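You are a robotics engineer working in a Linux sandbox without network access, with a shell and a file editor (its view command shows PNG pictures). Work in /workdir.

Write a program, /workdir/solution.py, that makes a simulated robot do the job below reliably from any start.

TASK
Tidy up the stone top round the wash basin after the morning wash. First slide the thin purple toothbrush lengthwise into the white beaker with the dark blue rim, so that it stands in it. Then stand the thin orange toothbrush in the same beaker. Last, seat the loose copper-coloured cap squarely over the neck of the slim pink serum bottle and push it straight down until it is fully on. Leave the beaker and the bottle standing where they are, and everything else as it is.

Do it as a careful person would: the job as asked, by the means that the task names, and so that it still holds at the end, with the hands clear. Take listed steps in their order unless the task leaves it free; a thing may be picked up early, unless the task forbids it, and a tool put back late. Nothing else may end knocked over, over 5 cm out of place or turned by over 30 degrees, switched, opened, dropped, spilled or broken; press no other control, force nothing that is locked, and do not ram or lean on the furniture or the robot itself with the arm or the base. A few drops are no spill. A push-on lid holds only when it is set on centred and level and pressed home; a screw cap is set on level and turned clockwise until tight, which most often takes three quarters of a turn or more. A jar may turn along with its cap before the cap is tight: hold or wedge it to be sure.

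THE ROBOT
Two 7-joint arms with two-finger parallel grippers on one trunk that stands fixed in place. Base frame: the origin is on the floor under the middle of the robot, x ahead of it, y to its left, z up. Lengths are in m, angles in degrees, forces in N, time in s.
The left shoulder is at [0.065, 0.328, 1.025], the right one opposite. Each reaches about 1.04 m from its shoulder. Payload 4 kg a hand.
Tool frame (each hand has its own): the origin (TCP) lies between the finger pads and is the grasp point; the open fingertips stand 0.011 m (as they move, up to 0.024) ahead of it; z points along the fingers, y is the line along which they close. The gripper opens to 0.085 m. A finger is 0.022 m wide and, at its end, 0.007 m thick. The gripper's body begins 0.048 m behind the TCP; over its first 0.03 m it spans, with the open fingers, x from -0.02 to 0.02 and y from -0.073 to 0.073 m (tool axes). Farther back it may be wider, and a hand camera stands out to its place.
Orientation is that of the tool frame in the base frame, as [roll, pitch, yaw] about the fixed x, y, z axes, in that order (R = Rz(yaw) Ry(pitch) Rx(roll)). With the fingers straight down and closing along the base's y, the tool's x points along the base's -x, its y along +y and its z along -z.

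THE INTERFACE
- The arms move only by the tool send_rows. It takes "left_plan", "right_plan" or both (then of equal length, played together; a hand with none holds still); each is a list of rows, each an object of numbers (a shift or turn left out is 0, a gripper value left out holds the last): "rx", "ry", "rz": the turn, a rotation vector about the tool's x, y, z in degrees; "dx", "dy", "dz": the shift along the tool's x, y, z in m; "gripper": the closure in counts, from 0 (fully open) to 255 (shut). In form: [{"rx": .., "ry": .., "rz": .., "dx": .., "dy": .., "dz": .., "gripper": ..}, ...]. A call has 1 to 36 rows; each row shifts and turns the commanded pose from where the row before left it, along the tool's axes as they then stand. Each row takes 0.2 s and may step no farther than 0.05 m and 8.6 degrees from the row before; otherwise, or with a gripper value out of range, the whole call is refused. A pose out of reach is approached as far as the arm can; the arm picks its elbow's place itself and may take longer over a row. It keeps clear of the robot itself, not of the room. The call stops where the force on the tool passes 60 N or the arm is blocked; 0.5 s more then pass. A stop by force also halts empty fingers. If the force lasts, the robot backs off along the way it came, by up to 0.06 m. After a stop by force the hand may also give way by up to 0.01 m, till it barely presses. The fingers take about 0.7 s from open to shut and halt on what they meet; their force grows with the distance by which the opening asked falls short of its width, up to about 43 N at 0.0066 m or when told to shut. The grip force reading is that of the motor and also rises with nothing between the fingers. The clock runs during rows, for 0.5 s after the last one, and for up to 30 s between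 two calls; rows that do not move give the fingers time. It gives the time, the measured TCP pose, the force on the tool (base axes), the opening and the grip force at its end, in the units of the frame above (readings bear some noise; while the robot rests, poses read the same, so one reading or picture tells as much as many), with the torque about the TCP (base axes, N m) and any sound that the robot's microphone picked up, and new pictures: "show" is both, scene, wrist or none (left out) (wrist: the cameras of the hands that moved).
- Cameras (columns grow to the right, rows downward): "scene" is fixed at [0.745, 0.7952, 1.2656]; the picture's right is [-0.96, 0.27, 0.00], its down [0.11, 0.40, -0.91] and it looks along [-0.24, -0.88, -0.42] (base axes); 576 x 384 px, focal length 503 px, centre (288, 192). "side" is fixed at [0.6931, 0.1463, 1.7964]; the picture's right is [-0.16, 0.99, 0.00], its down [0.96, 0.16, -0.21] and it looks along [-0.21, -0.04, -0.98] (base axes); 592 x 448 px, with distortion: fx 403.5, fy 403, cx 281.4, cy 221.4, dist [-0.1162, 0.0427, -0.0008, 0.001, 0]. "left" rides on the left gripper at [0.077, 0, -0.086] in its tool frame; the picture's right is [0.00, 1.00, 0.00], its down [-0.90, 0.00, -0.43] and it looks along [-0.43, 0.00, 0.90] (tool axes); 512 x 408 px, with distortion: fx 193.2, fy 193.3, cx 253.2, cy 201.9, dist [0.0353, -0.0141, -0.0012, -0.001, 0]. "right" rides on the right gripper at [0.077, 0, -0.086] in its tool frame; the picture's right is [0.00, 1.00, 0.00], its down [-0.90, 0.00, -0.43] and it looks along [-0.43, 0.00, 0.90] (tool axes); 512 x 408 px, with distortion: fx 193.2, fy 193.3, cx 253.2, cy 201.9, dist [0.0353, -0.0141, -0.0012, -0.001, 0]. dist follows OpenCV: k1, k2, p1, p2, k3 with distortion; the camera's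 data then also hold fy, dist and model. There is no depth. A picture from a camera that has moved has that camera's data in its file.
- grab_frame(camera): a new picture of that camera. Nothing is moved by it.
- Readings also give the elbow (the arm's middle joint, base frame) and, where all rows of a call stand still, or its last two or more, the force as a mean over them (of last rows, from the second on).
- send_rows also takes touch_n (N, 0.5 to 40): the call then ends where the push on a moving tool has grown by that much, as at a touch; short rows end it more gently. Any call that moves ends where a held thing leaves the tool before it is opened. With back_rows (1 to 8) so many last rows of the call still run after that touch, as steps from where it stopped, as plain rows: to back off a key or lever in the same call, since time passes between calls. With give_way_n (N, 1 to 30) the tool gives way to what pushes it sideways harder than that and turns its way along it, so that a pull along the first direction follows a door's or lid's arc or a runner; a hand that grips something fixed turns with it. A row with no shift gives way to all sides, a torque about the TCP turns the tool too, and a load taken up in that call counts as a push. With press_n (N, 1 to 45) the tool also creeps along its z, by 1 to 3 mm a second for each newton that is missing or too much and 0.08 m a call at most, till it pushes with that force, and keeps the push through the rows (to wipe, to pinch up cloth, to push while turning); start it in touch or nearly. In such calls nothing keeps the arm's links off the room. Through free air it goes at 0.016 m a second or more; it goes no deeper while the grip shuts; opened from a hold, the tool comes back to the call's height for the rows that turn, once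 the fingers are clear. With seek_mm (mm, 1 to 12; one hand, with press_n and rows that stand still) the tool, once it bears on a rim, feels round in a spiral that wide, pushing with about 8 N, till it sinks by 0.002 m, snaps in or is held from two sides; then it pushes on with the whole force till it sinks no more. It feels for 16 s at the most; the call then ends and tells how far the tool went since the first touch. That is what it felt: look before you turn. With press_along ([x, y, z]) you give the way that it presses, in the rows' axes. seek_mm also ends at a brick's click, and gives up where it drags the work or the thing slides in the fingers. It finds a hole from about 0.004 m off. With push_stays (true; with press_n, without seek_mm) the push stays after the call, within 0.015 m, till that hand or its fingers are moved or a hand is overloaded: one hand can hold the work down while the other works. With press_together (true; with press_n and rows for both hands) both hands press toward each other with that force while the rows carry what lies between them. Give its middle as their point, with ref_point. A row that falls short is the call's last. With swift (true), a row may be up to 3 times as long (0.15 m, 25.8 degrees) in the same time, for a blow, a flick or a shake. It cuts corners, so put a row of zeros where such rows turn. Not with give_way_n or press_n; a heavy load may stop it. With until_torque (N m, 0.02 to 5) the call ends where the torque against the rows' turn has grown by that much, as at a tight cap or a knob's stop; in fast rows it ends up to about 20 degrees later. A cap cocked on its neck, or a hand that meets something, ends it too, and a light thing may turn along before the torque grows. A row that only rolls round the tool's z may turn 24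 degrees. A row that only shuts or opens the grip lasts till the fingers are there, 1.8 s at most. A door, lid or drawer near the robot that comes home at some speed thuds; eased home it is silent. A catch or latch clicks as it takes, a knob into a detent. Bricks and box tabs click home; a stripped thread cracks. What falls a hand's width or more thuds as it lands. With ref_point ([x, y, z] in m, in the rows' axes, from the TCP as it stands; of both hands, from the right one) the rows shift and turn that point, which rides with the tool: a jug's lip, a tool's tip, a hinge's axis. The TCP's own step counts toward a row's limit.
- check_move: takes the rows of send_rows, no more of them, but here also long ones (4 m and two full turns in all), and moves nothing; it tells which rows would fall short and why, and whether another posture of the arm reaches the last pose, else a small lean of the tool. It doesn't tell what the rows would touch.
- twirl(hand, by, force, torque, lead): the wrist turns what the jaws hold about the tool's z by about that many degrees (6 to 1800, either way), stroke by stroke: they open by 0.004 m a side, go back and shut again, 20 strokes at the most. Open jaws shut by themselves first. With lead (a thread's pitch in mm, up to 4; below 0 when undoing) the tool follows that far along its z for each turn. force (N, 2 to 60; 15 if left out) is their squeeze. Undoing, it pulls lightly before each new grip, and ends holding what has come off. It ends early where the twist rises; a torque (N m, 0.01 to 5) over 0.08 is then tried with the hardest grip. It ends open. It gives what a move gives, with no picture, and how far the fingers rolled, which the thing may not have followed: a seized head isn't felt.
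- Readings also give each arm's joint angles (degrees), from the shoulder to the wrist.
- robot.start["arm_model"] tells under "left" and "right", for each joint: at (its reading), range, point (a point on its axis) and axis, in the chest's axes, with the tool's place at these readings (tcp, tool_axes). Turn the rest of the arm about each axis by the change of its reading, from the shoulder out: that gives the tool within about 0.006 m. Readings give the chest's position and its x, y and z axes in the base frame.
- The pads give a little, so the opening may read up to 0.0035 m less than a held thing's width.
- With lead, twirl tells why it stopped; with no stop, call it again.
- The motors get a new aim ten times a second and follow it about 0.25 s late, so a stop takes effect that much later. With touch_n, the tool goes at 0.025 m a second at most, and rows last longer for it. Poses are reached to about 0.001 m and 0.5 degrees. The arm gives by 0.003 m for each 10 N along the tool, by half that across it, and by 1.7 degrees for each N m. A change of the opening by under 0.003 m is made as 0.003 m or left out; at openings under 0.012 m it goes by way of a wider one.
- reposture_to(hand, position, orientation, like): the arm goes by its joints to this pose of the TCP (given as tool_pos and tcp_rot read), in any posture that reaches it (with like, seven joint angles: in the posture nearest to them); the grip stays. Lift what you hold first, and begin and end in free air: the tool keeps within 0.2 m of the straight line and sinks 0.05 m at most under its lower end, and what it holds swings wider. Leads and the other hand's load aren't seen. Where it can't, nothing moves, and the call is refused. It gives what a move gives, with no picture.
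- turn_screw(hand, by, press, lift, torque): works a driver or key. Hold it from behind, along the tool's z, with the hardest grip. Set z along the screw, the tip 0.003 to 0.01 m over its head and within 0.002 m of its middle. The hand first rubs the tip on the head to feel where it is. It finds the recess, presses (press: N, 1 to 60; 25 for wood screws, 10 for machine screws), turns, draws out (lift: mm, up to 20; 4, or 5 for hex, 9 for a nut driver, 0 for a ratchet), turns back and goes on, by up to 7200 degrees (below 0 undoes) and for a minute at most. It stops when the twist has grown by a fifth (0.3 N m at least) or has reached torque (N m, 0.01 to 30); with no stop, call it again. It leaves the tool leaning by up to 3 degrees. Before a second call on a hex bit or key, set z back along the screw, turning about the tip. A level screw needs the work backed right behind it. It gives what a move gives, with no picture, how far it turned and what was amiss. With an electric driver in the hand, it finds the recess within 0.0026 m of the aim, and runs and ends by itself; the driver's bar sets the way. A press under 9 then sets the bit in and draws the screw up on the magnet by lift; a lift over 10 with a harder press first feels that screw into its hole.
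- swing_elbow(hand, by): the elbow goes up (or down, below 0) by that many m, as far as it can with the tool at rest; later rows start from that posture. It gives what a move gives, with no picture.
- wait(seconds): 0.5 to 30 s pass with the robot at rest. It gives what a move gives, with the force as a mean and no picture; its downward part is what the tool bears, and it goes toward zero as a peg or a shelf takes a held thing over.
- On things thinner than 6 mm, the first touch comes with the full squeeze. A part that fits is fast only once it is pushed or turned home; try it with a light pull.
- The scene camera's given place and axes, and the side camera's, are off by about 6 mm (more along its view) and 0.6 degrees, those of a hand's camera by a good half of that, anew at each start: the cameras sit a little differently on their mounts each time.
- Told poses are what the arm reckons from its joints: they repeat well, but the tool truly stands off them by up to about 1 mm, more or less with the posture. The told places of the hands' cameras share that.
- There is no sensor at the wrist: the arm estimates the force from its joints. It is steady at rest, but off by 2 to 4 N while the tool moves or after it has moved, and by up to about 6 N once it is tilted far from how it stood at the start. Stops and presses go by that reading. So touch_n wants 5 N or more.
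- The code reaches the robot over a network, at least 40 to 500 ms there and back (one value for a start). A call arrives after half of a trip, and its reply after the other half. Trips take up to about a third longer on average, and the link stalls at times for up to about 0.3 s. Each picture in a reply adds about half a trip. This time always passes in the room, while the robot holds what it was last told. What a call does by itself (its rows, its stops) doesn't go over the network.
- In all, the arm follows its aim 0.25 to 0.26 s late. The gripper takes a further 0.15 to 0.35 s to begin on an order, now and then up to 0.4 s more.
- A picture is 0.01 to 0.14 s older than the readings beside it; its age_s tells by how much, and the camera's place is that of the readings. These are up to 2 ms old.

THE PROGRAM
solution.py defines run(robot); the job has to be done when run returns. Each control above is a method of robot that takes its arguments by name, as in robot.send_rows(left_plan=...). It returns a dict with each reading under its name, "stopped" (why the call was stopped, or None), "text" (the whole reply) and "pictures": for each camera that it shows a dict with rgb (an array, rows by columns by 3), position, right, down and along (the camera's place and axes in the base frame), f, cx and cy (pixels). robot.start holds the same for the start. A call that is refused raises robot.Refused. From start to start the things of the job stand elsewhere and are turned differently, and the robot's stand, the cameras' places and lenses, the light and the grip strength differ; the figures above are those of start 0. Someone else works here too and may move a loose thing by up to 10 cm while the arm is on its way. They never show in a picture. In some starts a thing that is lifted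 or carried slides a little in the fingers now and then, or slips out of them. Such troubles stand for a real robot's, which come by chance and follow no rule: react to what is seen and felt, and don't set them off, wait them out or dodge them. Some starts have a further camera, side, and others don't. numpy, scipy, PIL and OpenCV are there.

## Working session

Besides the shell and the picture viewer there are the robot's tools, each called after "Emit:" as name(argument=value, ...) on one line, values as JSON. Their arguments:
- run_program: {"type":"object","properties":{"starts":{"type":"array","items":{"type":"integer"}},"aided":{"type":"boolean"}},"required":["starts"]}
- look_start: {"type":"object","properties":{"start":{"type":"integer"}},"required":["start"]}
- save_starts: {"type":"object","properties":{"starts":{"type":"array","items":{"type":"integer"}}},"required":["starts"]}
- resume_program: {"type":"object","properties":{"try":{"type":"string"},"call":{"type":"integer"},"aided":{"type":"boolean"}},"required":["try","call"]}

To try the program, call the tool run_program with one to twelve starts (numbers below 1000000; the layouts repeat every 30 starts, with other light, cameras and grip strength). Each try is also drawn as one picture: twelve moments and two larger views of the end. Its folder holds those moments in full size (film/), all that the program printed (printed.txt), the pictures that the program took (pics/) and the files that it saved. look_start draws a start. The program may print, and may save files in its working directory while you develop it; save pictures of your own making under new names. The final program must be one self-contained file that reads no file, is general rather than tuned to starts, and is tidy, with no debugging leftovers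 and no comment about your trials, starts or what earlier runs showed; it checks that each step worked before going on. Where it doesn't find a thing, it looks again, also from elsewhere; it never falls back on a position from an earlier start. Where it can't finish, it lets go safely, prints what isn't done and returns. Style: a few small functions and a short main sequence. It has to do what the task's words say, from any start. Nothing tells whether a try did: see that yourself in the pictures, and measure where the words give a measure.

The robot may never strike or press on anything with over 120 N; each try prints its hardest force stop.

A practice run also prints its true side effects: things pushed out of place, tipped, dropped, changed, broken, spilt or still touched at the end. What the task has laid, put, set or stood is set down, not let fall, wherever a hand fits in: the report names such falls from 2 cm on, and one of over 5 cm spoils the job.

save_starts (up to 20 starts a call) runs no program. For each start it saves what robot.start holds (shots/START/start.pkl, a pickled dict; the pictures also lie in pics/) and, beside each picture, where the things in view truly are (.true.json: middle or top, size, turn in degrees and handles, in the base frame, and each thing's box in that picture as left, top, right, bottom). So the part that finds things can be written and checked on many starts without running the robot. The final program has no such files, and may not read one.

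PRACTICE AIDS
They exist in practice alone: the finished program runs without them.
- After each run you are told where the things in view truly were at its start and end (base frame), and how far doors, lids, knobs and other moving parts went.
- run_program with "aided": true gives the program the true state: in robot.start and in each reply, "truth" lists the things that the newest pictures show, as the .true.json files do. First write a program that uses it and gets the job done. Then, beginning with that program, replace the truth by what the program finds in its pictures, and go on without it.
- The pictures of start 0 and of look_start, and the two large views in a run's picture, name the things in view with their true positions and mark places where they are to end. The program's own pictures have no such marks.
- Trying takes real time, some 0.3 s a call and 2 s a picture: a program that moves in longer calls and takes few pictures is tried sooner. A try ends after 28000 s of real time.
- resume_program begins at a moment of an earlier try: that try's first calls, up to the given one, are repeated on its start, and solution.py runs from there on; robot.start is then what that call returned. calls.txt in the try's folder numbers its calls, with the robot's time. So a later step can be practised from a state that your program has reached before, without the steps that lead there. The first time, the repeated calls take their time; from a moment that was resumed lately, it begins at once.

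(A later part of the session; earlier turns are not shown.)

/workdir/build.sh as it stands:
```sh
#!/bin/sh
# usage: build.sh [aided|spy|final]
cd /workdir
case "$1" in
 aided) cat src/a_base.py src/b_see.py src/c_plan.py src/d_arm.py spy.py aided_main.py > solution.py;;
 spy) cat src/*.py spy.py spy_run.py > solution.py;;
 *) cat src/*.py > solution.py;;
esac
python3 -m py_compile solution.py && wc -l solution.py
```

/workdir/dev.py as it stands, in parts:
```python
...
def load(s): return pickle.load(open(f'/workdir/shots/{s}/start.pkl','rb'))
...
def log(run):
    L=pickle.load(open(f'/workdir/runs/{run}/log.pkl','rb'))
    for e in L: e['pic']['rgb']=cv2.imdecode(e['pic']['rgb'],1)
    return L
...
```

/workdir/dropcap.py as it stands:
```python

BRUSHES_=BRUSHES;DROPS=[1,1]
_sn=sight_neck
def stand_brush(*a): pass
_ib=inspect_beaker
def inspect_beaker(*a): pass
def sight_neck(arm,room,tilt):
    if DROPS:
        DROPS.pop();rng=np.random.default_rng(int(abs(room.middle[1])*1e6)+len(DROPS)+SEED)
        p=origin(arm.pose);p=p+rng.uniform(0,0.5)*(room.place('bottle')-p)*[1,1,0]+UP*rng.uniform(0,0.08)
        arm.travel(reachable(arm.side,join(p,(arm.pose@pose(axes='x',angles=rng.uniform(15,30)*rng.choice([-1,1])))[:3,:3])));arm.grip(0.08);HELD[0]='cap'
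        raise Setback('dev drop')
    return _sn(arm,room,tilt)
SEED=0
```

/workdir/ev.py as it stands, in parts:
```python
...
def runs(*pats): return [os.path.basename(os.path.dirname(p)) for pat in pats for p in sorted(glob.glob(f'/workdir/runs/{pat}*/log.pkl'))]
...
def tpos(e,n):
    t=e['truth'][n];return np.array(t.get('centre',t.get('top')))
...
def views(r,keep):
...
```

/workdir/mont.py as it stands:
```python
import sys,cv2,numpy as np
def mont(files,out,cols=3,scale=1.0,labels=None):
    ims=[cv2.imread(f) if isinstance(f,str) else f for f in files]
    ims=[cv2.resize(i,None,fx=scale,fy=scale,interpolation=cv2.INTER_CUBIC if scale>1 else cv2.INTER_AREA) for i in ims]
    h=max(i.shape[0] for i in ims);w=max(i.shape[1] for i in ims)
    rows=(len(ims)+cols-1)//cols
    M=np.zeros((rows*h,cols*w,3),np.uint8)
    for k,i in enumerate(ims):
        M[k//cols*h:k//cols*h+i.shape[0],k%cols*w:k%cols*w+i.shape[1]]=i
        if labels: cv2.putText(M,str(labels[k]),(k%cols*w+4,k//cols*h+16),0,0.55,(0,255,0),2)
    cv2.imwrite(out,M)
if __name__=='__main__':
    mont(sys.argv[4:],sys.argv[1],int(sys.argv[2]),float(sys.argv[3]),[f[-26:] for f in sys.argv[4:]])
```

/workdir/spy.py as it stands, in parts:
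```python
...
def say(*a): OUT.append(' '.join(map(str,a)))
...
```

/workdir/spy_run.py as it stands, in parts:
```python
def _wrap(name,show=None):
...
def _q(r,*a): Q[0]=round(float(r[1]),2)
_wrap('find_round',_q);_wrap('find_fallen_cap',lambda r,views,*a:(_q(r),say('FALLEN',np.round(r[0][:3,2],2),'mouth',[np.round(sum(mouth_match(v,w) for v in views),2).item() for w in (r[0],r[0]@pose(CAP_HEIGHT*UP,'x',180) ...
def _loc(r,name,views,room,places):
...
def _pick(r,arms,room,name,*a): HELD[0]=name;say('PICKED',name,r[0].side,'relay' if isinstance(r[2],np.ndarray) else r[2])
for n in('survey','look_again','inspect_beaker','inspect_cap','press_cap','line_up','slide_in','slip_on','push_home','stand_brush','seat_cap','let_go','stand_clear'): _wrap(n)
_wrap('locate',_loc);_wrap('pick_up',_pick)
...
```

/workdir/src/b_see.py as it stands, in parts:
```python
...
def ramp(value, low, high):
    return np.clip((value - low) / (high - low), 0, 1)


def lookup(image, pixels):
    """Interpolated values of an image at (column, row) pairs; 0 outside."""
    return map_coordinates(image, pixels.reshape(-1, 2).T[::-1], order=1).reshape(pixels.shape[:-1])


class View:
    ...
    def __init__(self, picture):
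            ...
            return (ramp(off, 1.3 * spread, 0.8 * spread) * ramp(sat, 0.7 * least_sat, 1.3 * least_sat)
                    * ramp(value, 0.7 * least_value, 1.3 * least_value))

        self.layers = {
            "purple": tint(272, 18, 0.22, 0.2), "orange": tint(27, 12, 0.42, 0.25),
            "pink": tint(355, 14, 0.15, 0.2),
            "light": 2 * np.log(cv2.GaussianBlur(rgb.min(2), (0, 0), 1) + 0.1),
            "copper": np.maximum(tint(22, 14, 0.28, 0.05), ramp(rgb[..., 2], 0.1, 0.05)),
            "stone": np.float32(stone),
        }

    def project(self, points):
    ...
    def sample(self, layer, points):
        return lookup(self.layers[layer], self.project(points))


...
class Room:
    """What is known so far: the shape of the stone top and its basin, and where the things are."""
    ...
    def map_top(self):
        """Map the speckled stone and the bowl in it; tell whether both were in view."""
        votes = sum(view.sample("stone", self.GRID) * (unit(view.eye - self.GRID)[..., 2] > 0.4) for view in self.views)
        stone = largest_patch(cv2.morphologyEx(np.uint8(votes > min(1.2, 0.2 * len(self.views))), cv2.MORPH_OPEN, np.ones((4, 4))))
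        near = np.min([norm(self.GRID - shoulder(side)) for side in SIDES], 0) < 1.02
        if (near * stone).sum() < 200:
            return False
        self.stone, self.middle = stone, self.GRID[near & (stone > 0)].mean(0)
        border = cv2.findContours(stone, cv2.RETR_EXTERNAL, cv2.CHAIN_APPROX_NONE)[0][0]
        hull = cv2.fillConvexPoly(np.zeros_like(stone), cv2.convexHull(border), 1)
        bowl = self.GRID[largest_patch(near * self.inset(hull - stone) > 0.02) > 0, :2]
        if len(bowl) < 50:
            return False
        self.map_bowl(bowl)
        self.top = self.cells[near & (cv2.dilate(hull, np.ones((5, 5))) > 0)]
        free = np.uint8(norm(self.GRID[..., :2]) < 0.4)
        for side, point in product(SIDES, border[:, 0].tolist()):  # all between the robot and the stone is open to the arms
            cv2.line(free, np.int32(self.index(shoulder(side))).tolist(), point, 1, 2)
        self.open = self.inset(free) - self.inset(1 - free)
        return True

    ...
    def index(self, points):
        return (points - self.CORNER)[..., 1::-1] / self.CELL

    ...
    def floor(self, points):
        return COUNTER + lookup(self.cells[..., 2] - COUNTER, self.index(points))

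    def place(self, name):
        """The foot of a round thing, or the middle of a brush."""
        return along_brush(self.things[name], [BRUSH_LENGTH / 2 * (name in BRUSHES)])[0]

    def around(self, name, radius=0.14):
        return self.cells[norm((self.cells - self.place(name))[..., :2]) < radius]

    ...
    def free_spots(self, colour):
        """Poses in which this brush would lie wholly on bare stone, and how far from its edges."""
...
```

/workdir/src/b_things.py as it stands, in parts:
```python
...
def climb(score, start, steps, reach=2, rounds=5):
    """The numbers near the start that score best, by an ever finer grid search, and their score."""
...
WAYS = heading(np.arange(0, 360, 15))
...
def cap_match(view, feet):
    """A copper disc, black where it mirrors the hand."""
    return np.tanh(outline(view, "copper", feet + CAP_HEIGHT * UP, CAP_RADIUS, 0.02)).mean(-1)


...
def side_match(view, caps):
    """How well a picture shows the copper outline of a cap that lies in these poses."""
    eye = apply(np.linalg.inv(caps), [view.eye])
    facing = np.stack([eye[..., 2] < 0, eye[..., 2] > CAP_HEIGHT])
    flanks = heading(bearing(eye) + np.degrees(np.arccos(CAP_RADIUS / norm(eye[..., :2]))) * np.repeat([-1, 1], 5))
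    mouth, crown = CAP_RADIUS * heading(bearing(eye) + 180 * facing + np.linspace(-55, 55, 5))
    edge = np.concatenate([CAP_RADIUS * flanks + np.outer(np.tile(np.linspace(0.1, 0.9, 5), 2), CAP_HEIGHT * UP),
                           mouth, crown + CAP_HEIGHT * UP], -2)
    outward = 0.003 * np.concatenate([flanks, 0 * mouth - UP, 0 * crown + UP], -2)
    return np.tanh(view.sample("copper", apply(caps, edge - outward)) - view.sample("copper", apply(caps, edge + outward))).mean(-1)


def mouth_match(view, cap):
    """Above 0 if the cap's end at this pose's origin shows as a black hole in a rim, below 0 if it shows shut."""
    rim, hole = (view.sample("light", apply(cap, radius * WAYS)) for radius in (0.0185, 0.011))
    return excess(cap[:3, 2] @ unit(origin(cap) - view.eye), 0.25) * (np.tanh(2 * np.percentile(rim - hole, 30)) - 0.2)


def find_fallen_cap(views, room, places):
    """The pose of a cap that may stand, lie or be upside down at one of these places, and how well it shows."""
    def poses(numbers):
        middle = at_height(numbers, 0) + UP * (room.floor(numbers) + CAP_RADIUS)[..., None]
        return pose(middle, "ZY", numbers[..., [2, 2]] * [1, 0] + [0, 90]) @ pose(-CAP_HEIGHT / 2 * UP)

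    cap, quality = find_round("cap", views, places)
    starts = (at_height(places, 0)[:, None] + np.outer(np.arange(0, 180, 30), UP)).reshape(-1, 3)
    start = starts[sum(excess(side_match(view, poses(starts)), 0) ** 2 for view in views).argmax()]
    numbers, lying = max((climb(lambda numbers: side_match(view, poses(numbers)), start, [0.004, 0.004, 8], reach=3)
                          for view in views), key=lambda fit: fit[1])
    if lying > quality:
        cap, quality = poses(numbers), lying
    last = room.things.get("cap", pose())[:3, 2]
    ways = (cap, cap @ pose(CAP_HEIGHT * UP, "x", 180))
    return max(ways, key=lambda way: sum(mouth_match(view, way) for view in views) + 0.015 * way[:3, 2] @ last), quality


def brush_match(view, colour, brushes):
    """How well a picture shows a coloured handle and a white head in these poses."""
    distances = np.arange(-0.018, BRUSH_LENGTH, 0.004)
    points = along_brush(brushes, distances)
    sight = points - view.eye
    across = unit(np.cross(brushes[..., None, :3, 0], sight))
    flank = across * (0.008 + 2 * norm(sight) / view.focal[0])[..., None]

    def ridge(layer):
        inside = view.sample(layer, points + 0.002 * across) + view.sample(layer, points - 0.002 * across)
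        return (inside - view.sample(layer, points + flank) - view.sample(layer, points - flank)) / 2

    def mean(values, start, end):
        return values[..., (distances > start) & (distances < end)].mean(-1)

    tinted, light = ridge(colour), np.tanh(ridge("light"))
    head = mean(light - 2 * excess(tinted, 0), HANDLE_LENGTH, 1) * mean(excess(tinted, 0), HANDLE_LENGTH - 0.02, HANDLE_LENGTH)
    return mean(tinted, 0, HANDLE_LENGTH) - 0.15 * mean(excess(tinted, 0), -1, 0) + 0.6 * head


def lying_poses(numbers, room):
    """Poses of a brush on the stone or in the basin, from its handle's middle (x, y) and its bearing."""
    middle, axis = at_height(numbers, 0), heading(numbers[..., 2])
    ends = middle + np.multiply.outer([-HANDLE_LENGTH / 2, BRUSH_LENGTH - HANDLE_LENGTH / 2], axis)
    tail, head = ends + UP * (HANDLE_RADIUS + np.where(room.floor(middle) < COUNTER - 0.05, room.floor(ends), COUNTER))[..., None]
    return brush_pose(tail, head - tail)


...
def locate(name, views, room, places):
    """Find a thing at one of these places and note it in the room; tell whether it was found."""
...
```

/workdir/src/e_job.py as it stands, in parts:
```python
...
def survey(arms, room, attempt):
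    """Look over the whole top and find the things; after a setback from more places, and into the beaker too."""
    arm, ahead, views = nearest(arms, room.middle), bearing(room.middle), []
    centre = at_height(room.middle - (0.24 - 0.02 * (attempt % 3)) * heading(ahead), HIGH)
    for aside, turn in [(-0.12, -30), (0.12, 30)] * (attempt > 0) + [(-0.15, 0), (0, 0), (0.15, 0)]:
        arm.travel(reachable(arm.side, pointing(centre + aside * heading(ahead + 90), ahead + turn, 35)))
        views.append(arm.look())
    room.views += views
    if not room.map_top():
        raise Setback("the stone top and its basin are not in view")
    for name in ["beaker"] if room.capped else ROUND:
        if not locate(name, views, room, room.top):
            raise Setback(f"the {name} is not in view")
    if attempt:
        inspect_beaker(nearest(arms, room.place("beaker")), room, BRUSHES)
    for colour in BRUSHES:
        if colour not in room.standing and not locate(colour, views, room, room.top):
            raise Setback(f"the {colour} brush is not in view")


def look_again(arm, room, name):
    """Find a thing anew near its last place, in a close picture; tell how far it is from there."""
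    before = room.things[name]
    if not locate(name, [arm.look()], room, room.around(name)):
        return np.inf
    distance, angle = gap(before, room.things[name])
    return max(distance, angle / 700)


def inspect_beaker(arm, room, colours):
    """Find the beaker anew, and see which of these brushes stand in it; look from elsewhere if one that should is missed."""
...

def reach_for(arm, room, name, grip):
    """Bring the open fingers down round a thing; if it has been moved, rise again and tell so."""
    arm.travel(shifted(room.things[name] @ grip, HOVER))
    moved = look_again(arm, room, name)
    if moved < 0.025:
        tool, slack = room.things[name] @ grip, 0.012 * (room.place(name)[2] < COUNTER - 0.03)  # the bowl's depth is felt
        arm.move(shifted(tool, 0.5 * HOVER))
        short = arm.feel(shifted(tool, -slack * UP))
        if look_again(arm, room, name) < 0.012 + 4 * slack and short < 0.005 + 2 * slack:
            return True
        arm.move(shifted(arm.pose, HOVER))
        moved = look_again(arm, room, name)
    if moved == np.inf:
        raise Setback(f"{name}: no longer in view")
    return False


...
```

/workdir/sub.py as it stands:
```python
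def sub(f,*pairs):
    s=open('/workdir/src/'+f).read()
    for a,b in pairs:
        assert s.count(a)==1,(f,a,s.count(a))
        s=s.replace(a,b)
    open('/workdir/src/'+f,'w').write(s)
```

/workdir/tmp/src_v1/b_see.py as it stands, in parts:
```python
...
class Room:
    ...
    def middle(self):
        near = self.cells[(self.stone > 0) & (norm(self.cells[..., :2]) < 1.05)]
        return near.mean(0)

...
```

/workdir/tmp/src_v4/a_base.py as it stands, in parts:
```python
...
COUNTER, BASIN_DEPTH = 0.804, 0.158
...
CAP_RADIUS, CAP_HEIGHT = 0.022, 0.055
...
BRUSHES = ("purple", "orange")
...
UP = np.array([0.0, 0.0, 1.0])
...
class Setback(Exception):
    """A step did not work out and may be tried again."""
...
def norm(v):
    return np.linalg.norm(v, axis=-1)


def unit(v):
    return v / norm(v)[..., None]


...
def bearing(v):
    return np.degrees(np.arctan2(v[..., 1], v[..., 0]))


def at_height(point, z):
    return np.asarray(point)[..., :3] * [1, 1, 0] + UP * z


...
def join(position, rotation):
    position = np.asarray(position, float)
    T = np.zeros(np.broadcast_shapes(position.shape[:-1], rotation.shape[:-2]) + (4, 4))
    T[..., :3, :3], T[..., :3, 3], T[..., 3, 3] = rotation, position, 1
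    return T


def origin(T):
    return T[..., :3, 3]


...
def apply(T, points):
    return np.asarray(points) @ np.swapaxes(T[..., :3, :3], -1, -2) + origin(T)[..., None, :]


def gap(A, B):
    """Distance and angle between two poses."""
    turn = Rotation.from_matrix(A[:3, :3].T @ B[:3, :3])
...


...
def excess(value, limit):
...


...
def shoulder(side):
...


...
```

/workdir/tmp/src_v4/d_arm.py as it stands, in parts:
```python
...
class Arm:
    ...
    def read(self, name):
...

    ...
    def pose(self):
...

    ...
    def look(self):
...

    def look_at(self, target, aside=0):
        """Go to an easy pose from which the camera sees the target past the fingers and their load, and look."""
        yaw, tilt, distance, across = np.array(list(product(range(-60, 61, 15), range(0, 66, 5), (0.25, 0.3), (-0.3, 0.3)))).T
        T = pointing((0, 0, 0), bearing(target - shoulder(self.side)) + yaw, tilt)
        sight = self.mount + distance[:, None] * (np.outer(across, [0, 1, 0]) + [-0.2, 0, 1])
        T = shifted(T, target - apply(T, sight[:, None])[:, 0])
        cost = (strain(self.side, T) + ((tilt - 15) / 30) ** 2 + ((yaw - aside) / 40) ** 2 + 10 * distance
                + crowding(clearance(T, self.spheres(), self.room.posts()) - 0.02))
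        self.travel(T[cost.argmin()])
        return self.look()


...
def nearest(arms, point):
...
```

View /workdir/tmp/a.png

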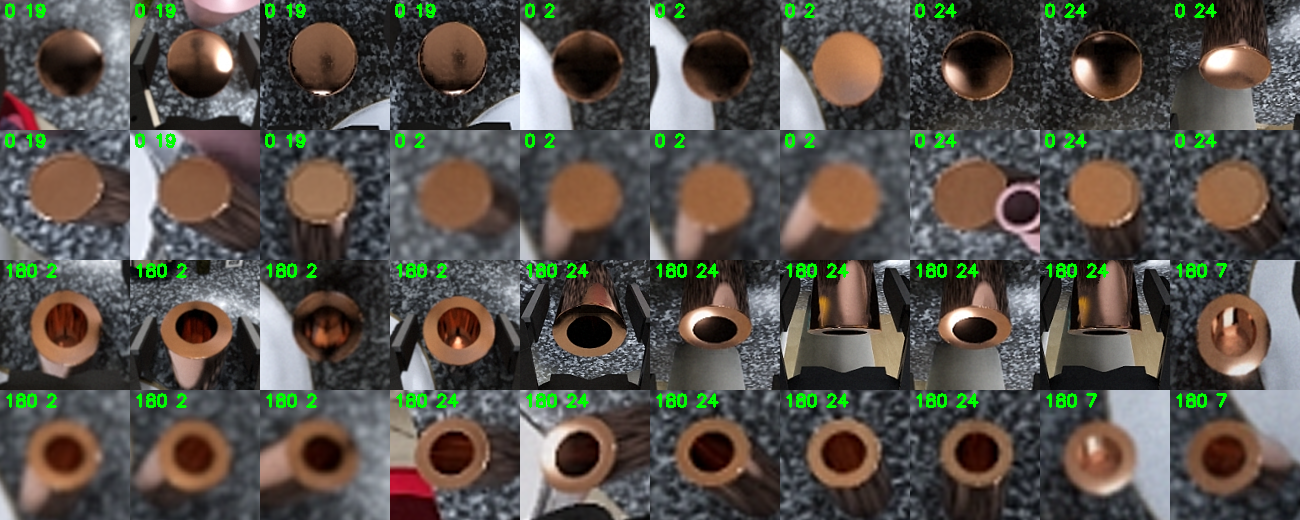

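```bash
cd /workdir; f=runs/023_start7/trace.txt; n=$(grep -n "slipped" $f | head -1 | cut -d: -f1); sed -n "$((n-8)),$((n))p" $f | cut -c1-190; n=$(grep -n "no longer" $f | head -1 | cut -d: -f1); sed -n "$((n-20)),$((n))p" $f | cut -c1-190; python3 - <<'E'
exec(open('ev.py').read())
for r in runs('023'):
    last=None;o=[]
    for e in dev.log(r):
        t=e['truth'].get('cap')
        if t and t['tilt']==90 and t['t']==e['t']:
            if last is None or norm(np.array(t['centre'])-last)>0.002: o.append(f"{e['t']:.0f}s{t['centre'][:2]}")
            last=np.array(t['centre'])
    print(r,' '.join(o)[:900])
E
```

```text
  #39 121.8 send_ r [0.663, 0.1235, 0.8656] F[-2.8, -1.5, 2.4] op0.0652 q[23, 53, -21, 66, 14, 33, 8]  
  #40 124.4 send_ r [0.6648, 0.1237, 0.8307] F[-2.4, -1.6, 1.5] op0.0652 q[23, 56, -20, 67, 15, 29, 8]  
FALLEN [-0.66 -0.75 -0.  ] mouth [0.0, 0.0] true -41.0 90
LOCATE cap 1 True q 0.69 [0.683 0.143 0.826] [20.  21.3]
  #42 127.2 send_ r [0.6648, 0.1238, 0.831] F[-2.5, -1.8, 1.4] op0.0432 q[23, 56, -20, 67, 15, 29, 8]  
  #43 129.0 send_ r [0.6648, 0.1239, 0.9009] F[-0.9, -1.0, 2.6] op0.0432 q[23, 51, -22, 64, 13, 37, 8]  
PICKED cap right relay
  #44 131.0 send_ r [0.6704, 0.0018, 0.9014] F[-1.2, -0.4, 0.7] op0.0085 q[19, 48, -19, 65, 22, 50, 16] stopped in row 6 (right hand): the held thing left the tool 
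SETBACK seat_cap it slipped out of the fingers
LOCATE cap 1 True q 0.6 [0.679 0.006 0.859] [1.7 3.6]
  #61 195.2 send_ r [0.6786, 0.0057, 0.8714] F[-2.4, 2.0, 2.7] op0.0652 q[26, 46, -1, 108, 2, -35, 0]  
  #62 197.9 send_ r [0.6786, 0.0056, 0.8365] F[-3.0, 0.2, 2.4] op0.0652 q[26, 51, -1, 108, 2, -40, 0]  
FALLEN [ 0. -0. -1.] mouth [0.56, 0.0] true 15.0 180
LOCATE cap 1 True q 0.7 [0.679 0.001 0.859] [ 1.9 -1.1]
  #64 200.8 send_ r [0.6786, 0.0056, 0.837] F[-3.4, 0.0, 4.8] op0.0436 q[26, 51, -1, 108, 2, -40, 0]  
  #65 202.6 send_ r [0.6783, 0.0053, 0.9067] F[-2.9, -0.7, 3.6] op0.0436 q[26, 42, -2, 108, 2, -30, 0]  
PICKED cap right relay
  #66 205.9 send_ r [0.6776, 0.0053, 1.1343] F[-2.7, 0.3, 3.9] op0.0436 q[22, 21, -7, 93, 3, 5, -1]  
  #67 211.9 repos r [0.5003, 0.0162, 1.1341] F[-1.4, -2.0, 1.6] op0.0436 q[37, 37, -2, 36, 1, 106, 0]  
  #68 215.4 send_ r [0.5, 0.015, 0.9016] F[-0.8, -0.5, -0.4] op0.0432 q[28, 58, 2, 45, -21, 98, -40]  
  #69 217.0 send_ r [0.5001, 0.0163, 0.8593] F[-1.1, -0.7, 0.8] op0.0432 q[28, 61, 2, 48, -21, 94, -38]  
  #70 219.8 send_ r [0.4998, 0.0165, 0.8308] F[-2.4, -1.9, 1.3] op0.0432 q[28, 62, 2, 49, -21, 91, -37]  
  #71 221.3 send_ r [0.4999, 0.0163, 0.8315] F[-2.1, -1.7, 0.9] op0.0671 q[28, 62, 2, 50, -21, 90, -37]  thud
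  #72 223.1 send_ r [0.5001, 0.0164, 0.9018] F[-1.5, -0.7, 0.0] op0.0671 q[27, 58, 1, 45, -21, 99, -40]  thud
COST 0.6 right
  #73 225.2 send_ r [0.5001, 0.0164, 0.9016] F[-1.4, -0.9, 0.0] op0.0644 q[27, 58, 1, 45, -21, 99, -40]  
  #74 233.3 send_ r [0.4954, 0.0174, 0.9069] F[-2.8, 0.0, 1.2] op0.0644 q[43, 35, -14, 94, 49, 51, 77]  
FALLEN [0. 0. 1.] mouth [0.0, -0.23] true -105.0 90
LOCATE cap 1 False q 0.3  
SETBACK pick_up cap: no longer in view
023_start19 176s[0.672, 0.12]
023_start2 57s[0.408, 0.735] 131s[0.339, 0.724] 251s[0.341, 0.694] 373s[0.307, 0.626] 523s[0.313, 0.61] 669s[0.314, 0.662]
023_start24 136s[0.707, -0.534] 165s[0.595, -0.302] 320s[0.802, -0.542] 396s[0.655, -0.287] 956s[0.433, -0.394]
023_start7 76s[0.663, 0.122]
```

```bash
cd /workdir; cat > tmp/m1.py <<'E'
exec(open('ev.py').read())
ims=[]
for r in ('023_start7','023_start2'):
    L=dev.log(r);V=views(r,lambda e:e['tag'].startswith('survey'))
    for n in (3,13,43):
        room=Room({e['cam']:e['pic'] for e in L[:4]});room.views+=[v for e,v in V][:n];room.map_top()
        e,v=V[1];c=room.middle;k=700/2
        g=np.linspace(0.55,-0.55,440);G=np.stack([*np.meshgrid(g,g,indexing='ij'),np.zeros((440,440))],-1)+c
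        uv=np.float32(v.project(G));im=cv2.remap(e['pic']['rgb'][...,::-1].copy(),uv[...,0],uv[...,1],cv2.INTER_CUBIC)
        m=np.uint8(lookup(np.float32(room.stone),room.index(G))>0.5);cv2.drawContours(im,cv2.findContours(m,cv2.RETR_LIST,cv2.CHAIN_APPROX_NONE)[0],-1,(0,255,0),1)
        p=(0.55-(np.array([0.5,0.016])-c[:2]))/1.1*440;cv2.circle(im,(int(p[1]),int(p[0])),3,(0,0,255),-1)
        ims.append(im)
mont(ims,'tmp/a.png',3,1)
E
python3 tmp/m1.py
```

```text
(no output)
```

View /workdir/tmp/a.png

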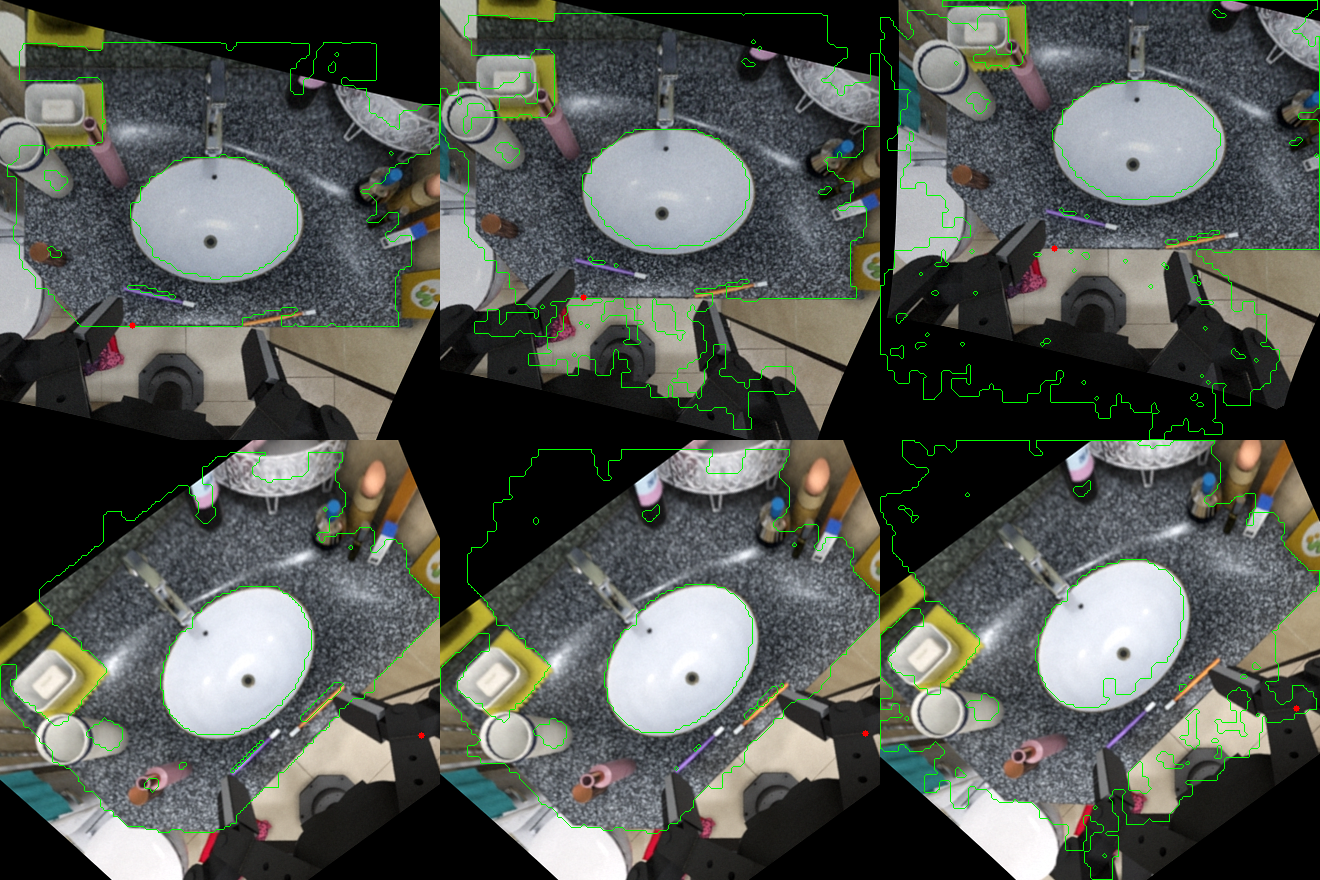

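```bash
cd /workdir
python3 - <<'E'
from sub import sub
sub('b_see.py',('''"stone": np.float32(stone),''','''"stone": np.float32(stone) - 0.25,'''),
('''np.uint8(votes > min(1.2, 0.2 * len(self.views)))''','''np.uint8(votes > 0.1 * len(self.views))'''))
s=open('tmp/m1.py').read()
s=s.replace("('023_start7','023_start2')","('023_start7','023_start2','023_start24')").replace("(3,13,43)","(3,8,13,43)").replace("'tmp/a.png',3,1","'tmp/a.png',4,0.75")
open('tmp/m1.py','w').write(s)
E
python3 tmp/m1.py
cat > tmp/m2.py <<'E'
exec(open('ev.py').read())
for s in range(40):
    P=dev.load(s)['pictures'];a=Room(P);b=Room({k:v for k,v in P.items() if k!='side'})
    print(s,np.round(a.middle[:2]*100),np.round(b.middle[:2]*100),end=' | ')
E
python3 tmp/m2.py
```

```text
0 [73. -9.] [72. -9.] | 1 [ 76. -17.] [ 75. -18.] | 2 [69. 51.] [65. 48.] | 3 [ 75. -14.] [ 75. -14.] | 4 [ 76. -15.] [69. -6.] | 5 [69. 47.] [67. 48.] | 6 [ 76. -16.] [ 73. -11.] | 7 [ 76. -20.] [ 76. -20.] | 8 [ 76. -12.] [75. -6.] | 9 [70. 51.] [72. 47.] | 10 [ 75. -16.] [ 74. -13.] | 11 [ 76. -15.] [ 76. -13.] | 12 [69. 53.] [67. 49.] | 13 [ 75. -12.] [ 74. -11.] | 14 [ 75. -13.] [ 74. -14.] | 15 [ 78. -11.] [76. -8.] | 16 [75. -5.] [ 73. -10.] | 17 [71. 50.] [70. 51.] | 18 [ 76. -11.] [74. -9.] | 19 [ 74. -17.] [ 72. -17.] | 20 [ 76. -21.] [ 75. -21.] | 21 [ 76. -13.] [64. -8.] | 22 [ 76. -16.] [ 75. -14.] | 23 [ 74. -19.] [ 71. -14.] | 24 [ 52. -73.] [ 60. -65.] | 25 [ 74. -15.] [ 73. -14.] | 26 [78. -9.] [70. -9.] | 27 [ 76. -16.] [ 75. -16.] | 28 [ 76. -11.] [75. -6.] | 29 [ 75. -15.] [ 74. -13.] | 30 [74. -9.] [74. -9.] | 31 [ 76. -17.] [ 74. -16.] | 32 [69. 51.] [68. 51.] | 33 [ 75. -16.] [ 75. -15.] | 34 [ 76. -15.] [ 74. -13.] | 35 [71. 49.] [71. 46.] | 36 [ 76. -16.] [ 76. -13.] | 37 [ 74. -19.] [ 74. -21.]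 | 38 [75. -8.] [74. -9.] | 39 [70. 47.] [71. 46.] | 
```

View /workdir/tmp/a.png

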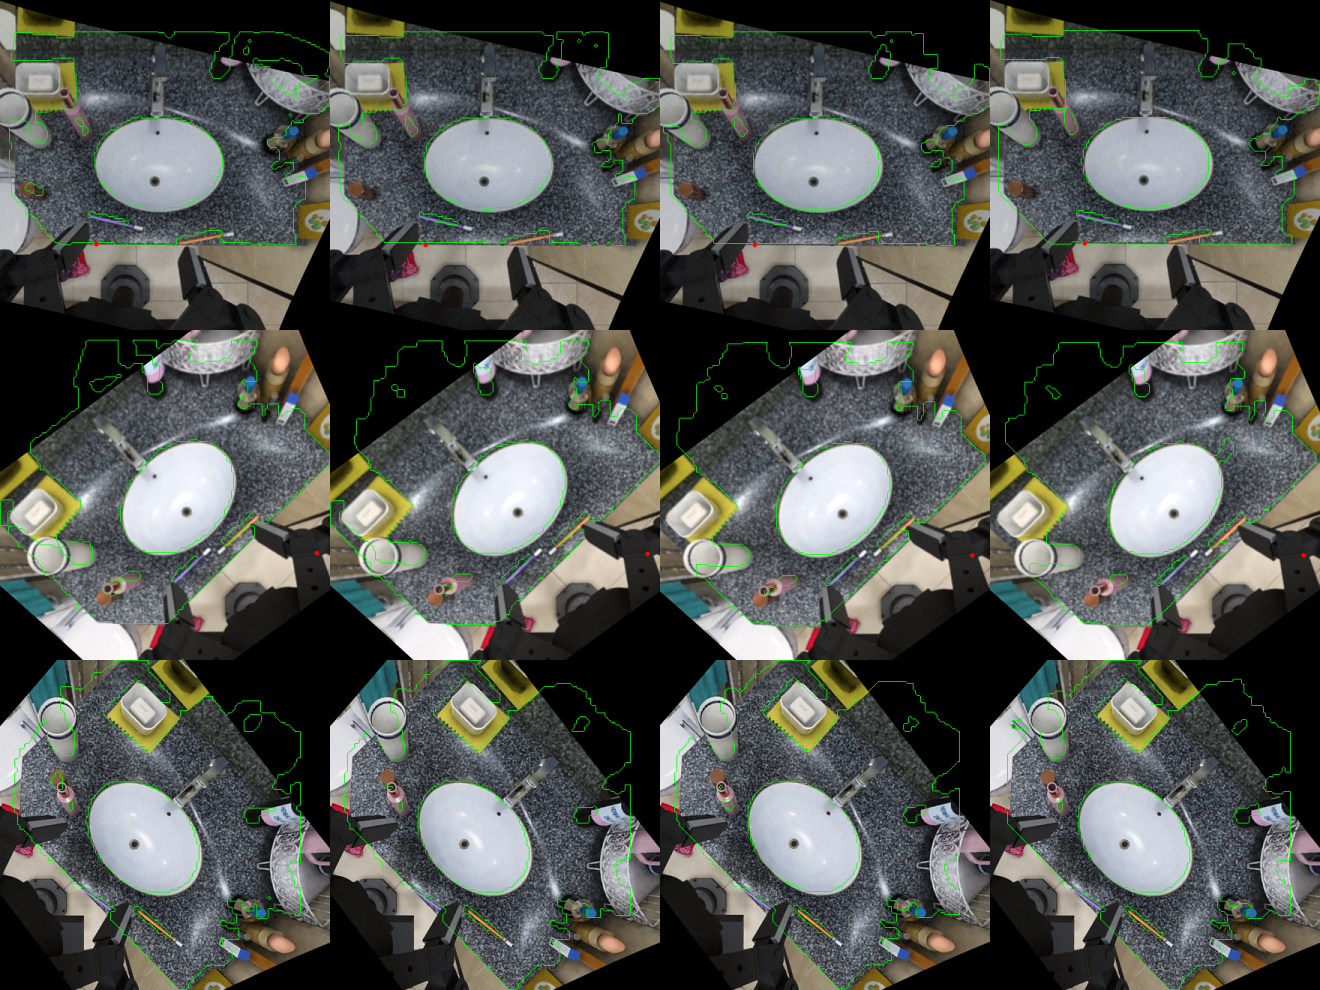

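```bash
cd /workdir; python3 - <<'E'
from sub import sub
s=open('src/b_things.py').read()
a=s.index('def mouth_match');b=s.index('def brush_match')
s=s[:a]+'''def mouth_match(view, cap):
    """Above 0 if the cap's end at this pose's origin shows as a dark hole in a rim, below 0 if it shows shut."""
    rim, hole = (view.sample("light", apply(cap, radius * WAYS)) for radius in (0.0185, 0.011))
    facing = cap[:3, 2] @ unit(origin(cap) - view.eye)  # seen straight on, a shut end mirrors the dark hand
    return excess(facing, 0.25) * (facing < 0.95) * (np.tanh(2 * np.percentile(rim - hole, 30)) - 0.2)


def turned_over(cap):
    return cap @ pose(CAP_HEIGHT * UP, "x", 180)


def find_fallen_cap(views, room, places):
    """The pose of a cap that stands or lies at one of these places, its mouth the way it was last, and how well it shows."""
    def fit(lying):
        def poses(numbers):
            middle = at_height(numbers, 0) + UP * (room.rest(numbers) + (CAP_RADIUS if lying else CAP_HEIGHT / 2))[..., None]
            return pose(middle, "ZY", numbers[..., [2, 2]] * [1, 0] + [0, 90 * lying]) @ pose(-CAP_HEIGHT / 2 * UP)

        def matches(numbers):
            T = poses(numbers)
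            return np.stack([excess(side_match(view, T) if lying else cap_match(view, origin(T)), 0) for view in views], -1)

        starts = (at_height(places, 0)[:, None] + np.outer(range(0, 1 + 150 * lying, 30), UP)).reshape(-1, 3)
        numbers, total = max((climb(lambda numbers: norm(matches(numbers)), start, [0.004, 0.004, 8 * lying])
                              for start in starts[np.argsort(-norm(matches(starts)))[:6]]), key=lambda found: found[1])
        return total, poses(numbers), matches(numbers[None]).max()

    _, cap, quality = max(fit(False), fit(True), key=lambda found: found[0])
    return cap if cap[:3, 2] @ room.things.get("cap", cap)[:3, 2] > -0.5 else turned_over(cap), quality


'''+s[b:]
open('src/b_things.py','w').write(s)
sub('b_things.py',
('''np.arccos(CAP_RADIUS / norm(eye[..., :2]))''','''np.arccos(ramp(CAP_RADIUS / norm(eye[..., :2]), 0, 1))'''),
('''np.where(room.floor(middle) < COUNTER - 0.05, room.floor(ends), COUNTER))''','''np.where(room.rest(middle) < COUNTER, room.floor(ends), COUNTER))'''))
sub('b_see.py',('''    def place(self, name):''','''    def rest(self, points):
        """The height at which a thing rests here; none stays on the bowl's steep upper wall."""
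        return np.where(self.floor(points) < COUNTER - 0.05, self.floor(points), COUNTER)

    def place(self, name):'''))
sub('d_arm.py',
('''    def look_at(self, target, aside=0):''','''    def look_at(self, target, aside=0, slant=15):'''),
('''((tilt - 15) / 30) ** 2''','''((tilt - slant) / 30) ** 2'''))
sub('e_job.py',
('''    if attempt:
        inspect_beaker(nearest(arms, room.place("beaker")), room, BRUSHES)
''','''    if room.cap_lifted and not room.capped:
        inspect_fallen_cap(nearest(arms, room.place("cap")), room, views)
    if attempt:
        inspect_beaker(nearest(arms, room.place("beaker")), room, BRUSHES)
'''),
('''def reach_for(''','''def inspect_fallen_cap(arm, room, views):
    """Look aslant at one end of the cap, to see how it lies and where its mouth is."""
    cap = room.things["cap"]
    aside = (bearing(cap[:3, 2]) - bearing(origin(cap) - shoulder(arm.side)) + 90) % 180 - 90 if abs(cap[2, 2]) < 0.5 else 0
    views = views + [arm.look_at(apply(cap, [CAP_HEIGHT / 2 * UP])[0], aside + turn, slant=60) for turn in (-25, 25)]
    if not locate("cap", views, room, room.around("cap")):
        raise Setback("the cap is not in view")
    cap = room.things["cap"]
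    room.things["cap"] = max(cap, turned_over(cap), key=lambda way: sum(mouth_match(view, way) for view in views))


def reach_for('''),
('''    if not locate(name, [arm.look()], room, room.around(name)):
        return np.inf
    distance, angle = gap(before, room.things[name])
    return max(distance, angle / 700)
''','''    if not locate(name, [arm.look()], room, room.around(name)):
        return np.inf
    axis = 0 if name in BRUSHES else 2
    was, now = before[:3, axis], room.things[name][:3, axis]
    return max(gap(before, room.things[name])[0], 0.08 * norm(now - was)) if abs(now[2] - was[2]) < 0.7 else np.inf
'''))
s=open('spy_run.py').read()
s=s.replace("for n in('survey',","_wrap('inspect_fallen_cap',lambda r,arm,room,views:say('STATE',np.round(room.things['cap'][:3,2],2),'true',TR.get('cap',{}).get('yaw'),TR.get('cap',{}).get('tilt')))\nfor n in('survey',")
s=s.replace("'mouth',[np.round(sum(mouth_match(v,w) for v in views),2).item() for w in (r[0],r[0]@pose(CAP_HEIGHT*UP,'x',180))],","'mouth',[[np.round(mouth_match(v,r[0])-mouth_match(v,turned_over(r[0])),2).item() for v in views]],")
open('spy_run.py','w').write(s)
E
cat > tmp/m3.py <<'E'
exec(open('ev.py').read())
for r in runs('010','011','013','015','020'):
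    L=dev.log(r);V=views(r,lambda e:e['tag'].startswith('survey'))[:3]
    room=Room({e['cam']:e['pic'] for e in L[:4]});room.views+=[v for e,v in V];ok=room.map_top()
    e=V[-1][0];o=[]
    for n in ('beaker','bottle','cap','purple','orange'):
        f=locate(n,[v for e,v in V],room,room.top)
        err=norm((room.place(n)-tpos(e,n))[:2])*1000 if f and n in e['truth'] else -1
        if not f or err>9: o.append((n,f,round(err)))
    ns=[len(room.free_spots(c)[0]) for c in ('purple',)]
    if o or not ok or ns[0]<100: print(r,ok,o,ns)
print('checked')
E
python3 tmp/m3.py
```

```text
010_start10 True [('cap', True, 41)] [322]
010_start2 True [('purple', True, 23)] [264]
010_start7 True [('purple', True, 394), ('orange', True, 288)] [342]
011_start16 True [('purple', True, 307), ('orange', True, 767)] [228]
011_start17 True [('purple', True, 457), ('orange', True, 583)] [116]
011_start20 True [('purple', True, 344), ('orange', True, 22)] [270]
011_start22 True [('purple', True, 235)] [172]
011_start24 True [] [68]
011_start25 True [('purple', True, 234)] [418]
013_start24 True [] [72]
015_start24 True [] [72]
020_start24 True [] [70]
checked
```

```bash
cd /workdir; sed -i 's/\[:3\]$/[:3];V=[x for x in V if x[0]["t"]<V[0][0]["t"]+15]/' tmp/m3.py; python3 tmp/m3.py; ./build.sh spy; cat dropcap.py >> solution.py
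```

```text
010_start10 True [('cap', True, 41)] [358]
011_start24 True [] [68]
013_start24 True [] [72]
015_start24 True [] [72]
020_start24 True [] [70]
checked
1225 solution.py
```

Emit:
run_program(starts=[7,2,24,19], aided=true)

```text
start 7: the program ran to its end; ended at 486 s after 168 calls; force stops 0; side effects: pink serum/cap tipped; picture: runs/024_start7/film.png
truly, at the start (base frame, m): toothbrush middle [0.571, -0.052, 0.812], turned -104.0 degrees; white beaker top [0.858, 0.201, 0.808], turned -167.0 degrees; toothbrush middle [0.518, -0.348, 0.812], turned -79.0 degrees; serum bottle middle [0.863, 0.044, 0.871], turned 161.0 degrees; serum cap middle [0.666, 0.2, 0.831], turned -90.0 degrees
truly, at the end (base frame, m): toothbrush middle [0.571, -0.052, 0.812], turned -104.0 degrees; white beaker top [0.858, 0.201, 0.808], turned -167.0 degrees; toothbrush middle [0.518, -0.348, 0.812], turned -79.0 degrees; serum bottle middle [0.863, 0.044, 0.871], turned 161.0 degrees
truly, parts that move: switch box cover turns from 0 (shut) to 120 (open) degrees: -0 at the start, -0 to -0 on the way, -0 at the end; basin tap lever turns from 0 (shut) to 25 (open) degrees: -0 at the start, -0 to -0 on the way, -0 at the end
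Setback: dev drop
Setback: stopped in row 10 (right hand): the arm was blocked (forearm on something outside); the commanded pose is now the measured one
Setback: dev drop
Setback: the cap is not in view
Setback: the cap is not in view
Setback: the cap is not in view
Setback: the cap is not in view
Setback: the cap is not in view
Setback: the cap is not in view
Setback: the cap is not in view
Not done: purple brush into the beaker, orange brush into the beaker, cap onto the bottle, last check

start 2: the program ran to its end; ended at 561 s after 184 calls; force stops 5, the hardest at 99 N; side effects: pink serum/cap tipped; picture: runs/024_start2/film.png
truly, at the start (base frame, m): toothbrush middle [0.452, 0.435, 0.812], turned -47.0 degrees; white beaker top [0.493, 0.784, 0.808], turned 165.0 degrees; toothbrush middle [0.561, 0.274, 0.812], turned 133.0 degrees; serum bottle middle [0.417, 0.607, 0.871], turned -23.0 degrees; serum cap middle [0.368, 0.678, 0.831], turned -45.0 degrees; toothbrush beaker middle [0.493, 0.784, 0.857], turned 165.0 degrees
truly, at the end (base frame, m): toothbrush middle [0.444, 0.424, 0.812], turned -43.0 degrees; white beaker top [0.493, 0.784, 0.808], turned 165.0 degrees; toothbrush middle [0.561, 0.274, 0.812], turned 133.0 degrees; serum bottle middle [0.417, 0.607, 0.871], turned -23.0 degrees
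truly, parts that move: switch box cover turns from 0 (shut) to 120 (open) degrees: -0 at the start, -0 to -0 on the way, -0 at the end; basin tap lever turns from 0 (shut) to 25 (open) degrees: -0 at the start, -0 to -0 on the way, -0 at the end; vanity left door turns from 0 (shut) to 100 (open) degrees: 0 at the start, 0 to 0 on the way, 0 at the end
Setback: dev drop
Setback: dev drop
Setback: stopped in row 19 (left hand): the force on the tool passed its limit at 99 N (the readings are from after the stop); the commanded pose is now the measured one
Setback: the arm fell short
Setback: stopped in row 20 (left hand): the force on the tool passed its limit at 69 N (the readings are from after the stop); the commanded pose is now the measured one
Setback: stopped in row 20 (left hand): the force on the tool passed its limit at 68 N (the readings are from after the stop); the commanded pose is now the measured one
Setback: the arm fell short
Setback: stopped in row 20 (left hand): the force on the tool passed its limit at 75 N (the readings are from after the stop); the commanded pose is now the measured one
Setback: stopped in row 20 (left hand): the force on the tool passed its limit at 76 N (the readings are from after the stop); the commanded pose is now the measured one
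Setback: the arm fell short
Not done: purple brush into the beaker, orange brush into the beaker, cap onto the bottle, last check

start 24: the program ran to its end; ended at 477 s after 169 calls; force stops 0; side effects: pink serum/cap tipped; picture: runs/024_start24/film.png
truly, at the start (base frame, m): toothbrush middle [0.273, -0.518, 0.812], turned 54.0 degrees; white beaker top [0.766, -0.418, 0.808], turned -161.0 degrees; toothbrush middle [0.18, -0.725, 0.812], turned -128.0 degrees; serum bottle middle [0.569, -0.439, 0.871], turned -23.0 degrees; serum cap middle [0.643, -0.404, 0.831], turned -135.0 degrees; basin tap lever middle [0.641, -0.828, 0.9], turned to -0.0 degrees (shut 0.0, open 25.0); toothbrush beaker middle [0.766, -0.418, 0.857], turned -161.0 degrees
truly, at the end (base frame, m): toothbrush middle [0.273, -0.518, 0.812], turned 54.0 degrees; white beaker top [0.772, -0.419, 0.808], turned -157.0 degrees; toothbrush middle [0.18, -0.725, 0.812], turned -128.0 degrees; serum bottle middle [0.569, -0.439, 0.871], turned -23.0 degrees
truly, parts that move: basin tap lever turns from 0 (shut) to 25 (open) degrees: -0 at the start, -0 to -0 on the way, -0 at the end; switch box cover turns from 0 (shut) to 120 (open) degrees: -0 at the start, -0 to -0 on the way, -0 at the end
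Setback: dev drop
Setback: no hand gets there
Setback: no hand gets there
Setback: no hand gets there
Setback: no hand gets there
Setback: no hand gets there
Setback: no hand gets there
Setback: no hand gets there
Setback: no hand gets there
Setback: no hand gets there
Not done: purple brush into the beaker, orange brush into the beaker, cap onto the bottle, last check

start 19: the program ran to its end; ended at 299 s after 114 calls; force stops 0; side effects: none; picture: runs/024_start19/film.png
truly, at the start (base frame, m): toothbrush middle [0.565, 0.007, 0.812], turned -178.0 degrees; white beaker top [0.834, 0.239, 0.808], turned 72.0 degrees; toothbrush middle [0.592, -0.418, 0.812], turned 136.0 degrees; serum bottle middle [0.728, 0.282, 0.871], turned -74.0 degrees; serum cap middle [0.658, 0.25, 0.831], turned -90.0 degrees
truly, at the end (base frame, m): toothbrush middle [0.565, 0.007, 0.812], turned -178.0 degrees; white beaker top [0.834, 0.239, 0.808], turned 72.0 degrees; toothbrush middle [0.592, -0.418, 0.812], turned 136.0 degrees; serum bottle middle [0.73, 0.281, 0.871], turned -74.0 degrees
truly, parts that move: switch box cover turns from 0 (shut) to 120 (open) degrees: -0 at the start, -0 to -0 on the way, -0 at the end; basin tap lever turns from 0 (shut) to 25 (open) degrees: -0 at the start, -0 to -0 on the way, -0 at the end
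Setback: the arm fell short
Setback: the arm fell short
Setback: dev drop
Not done: purple brush into the beaker, orange brush into the beaker
```

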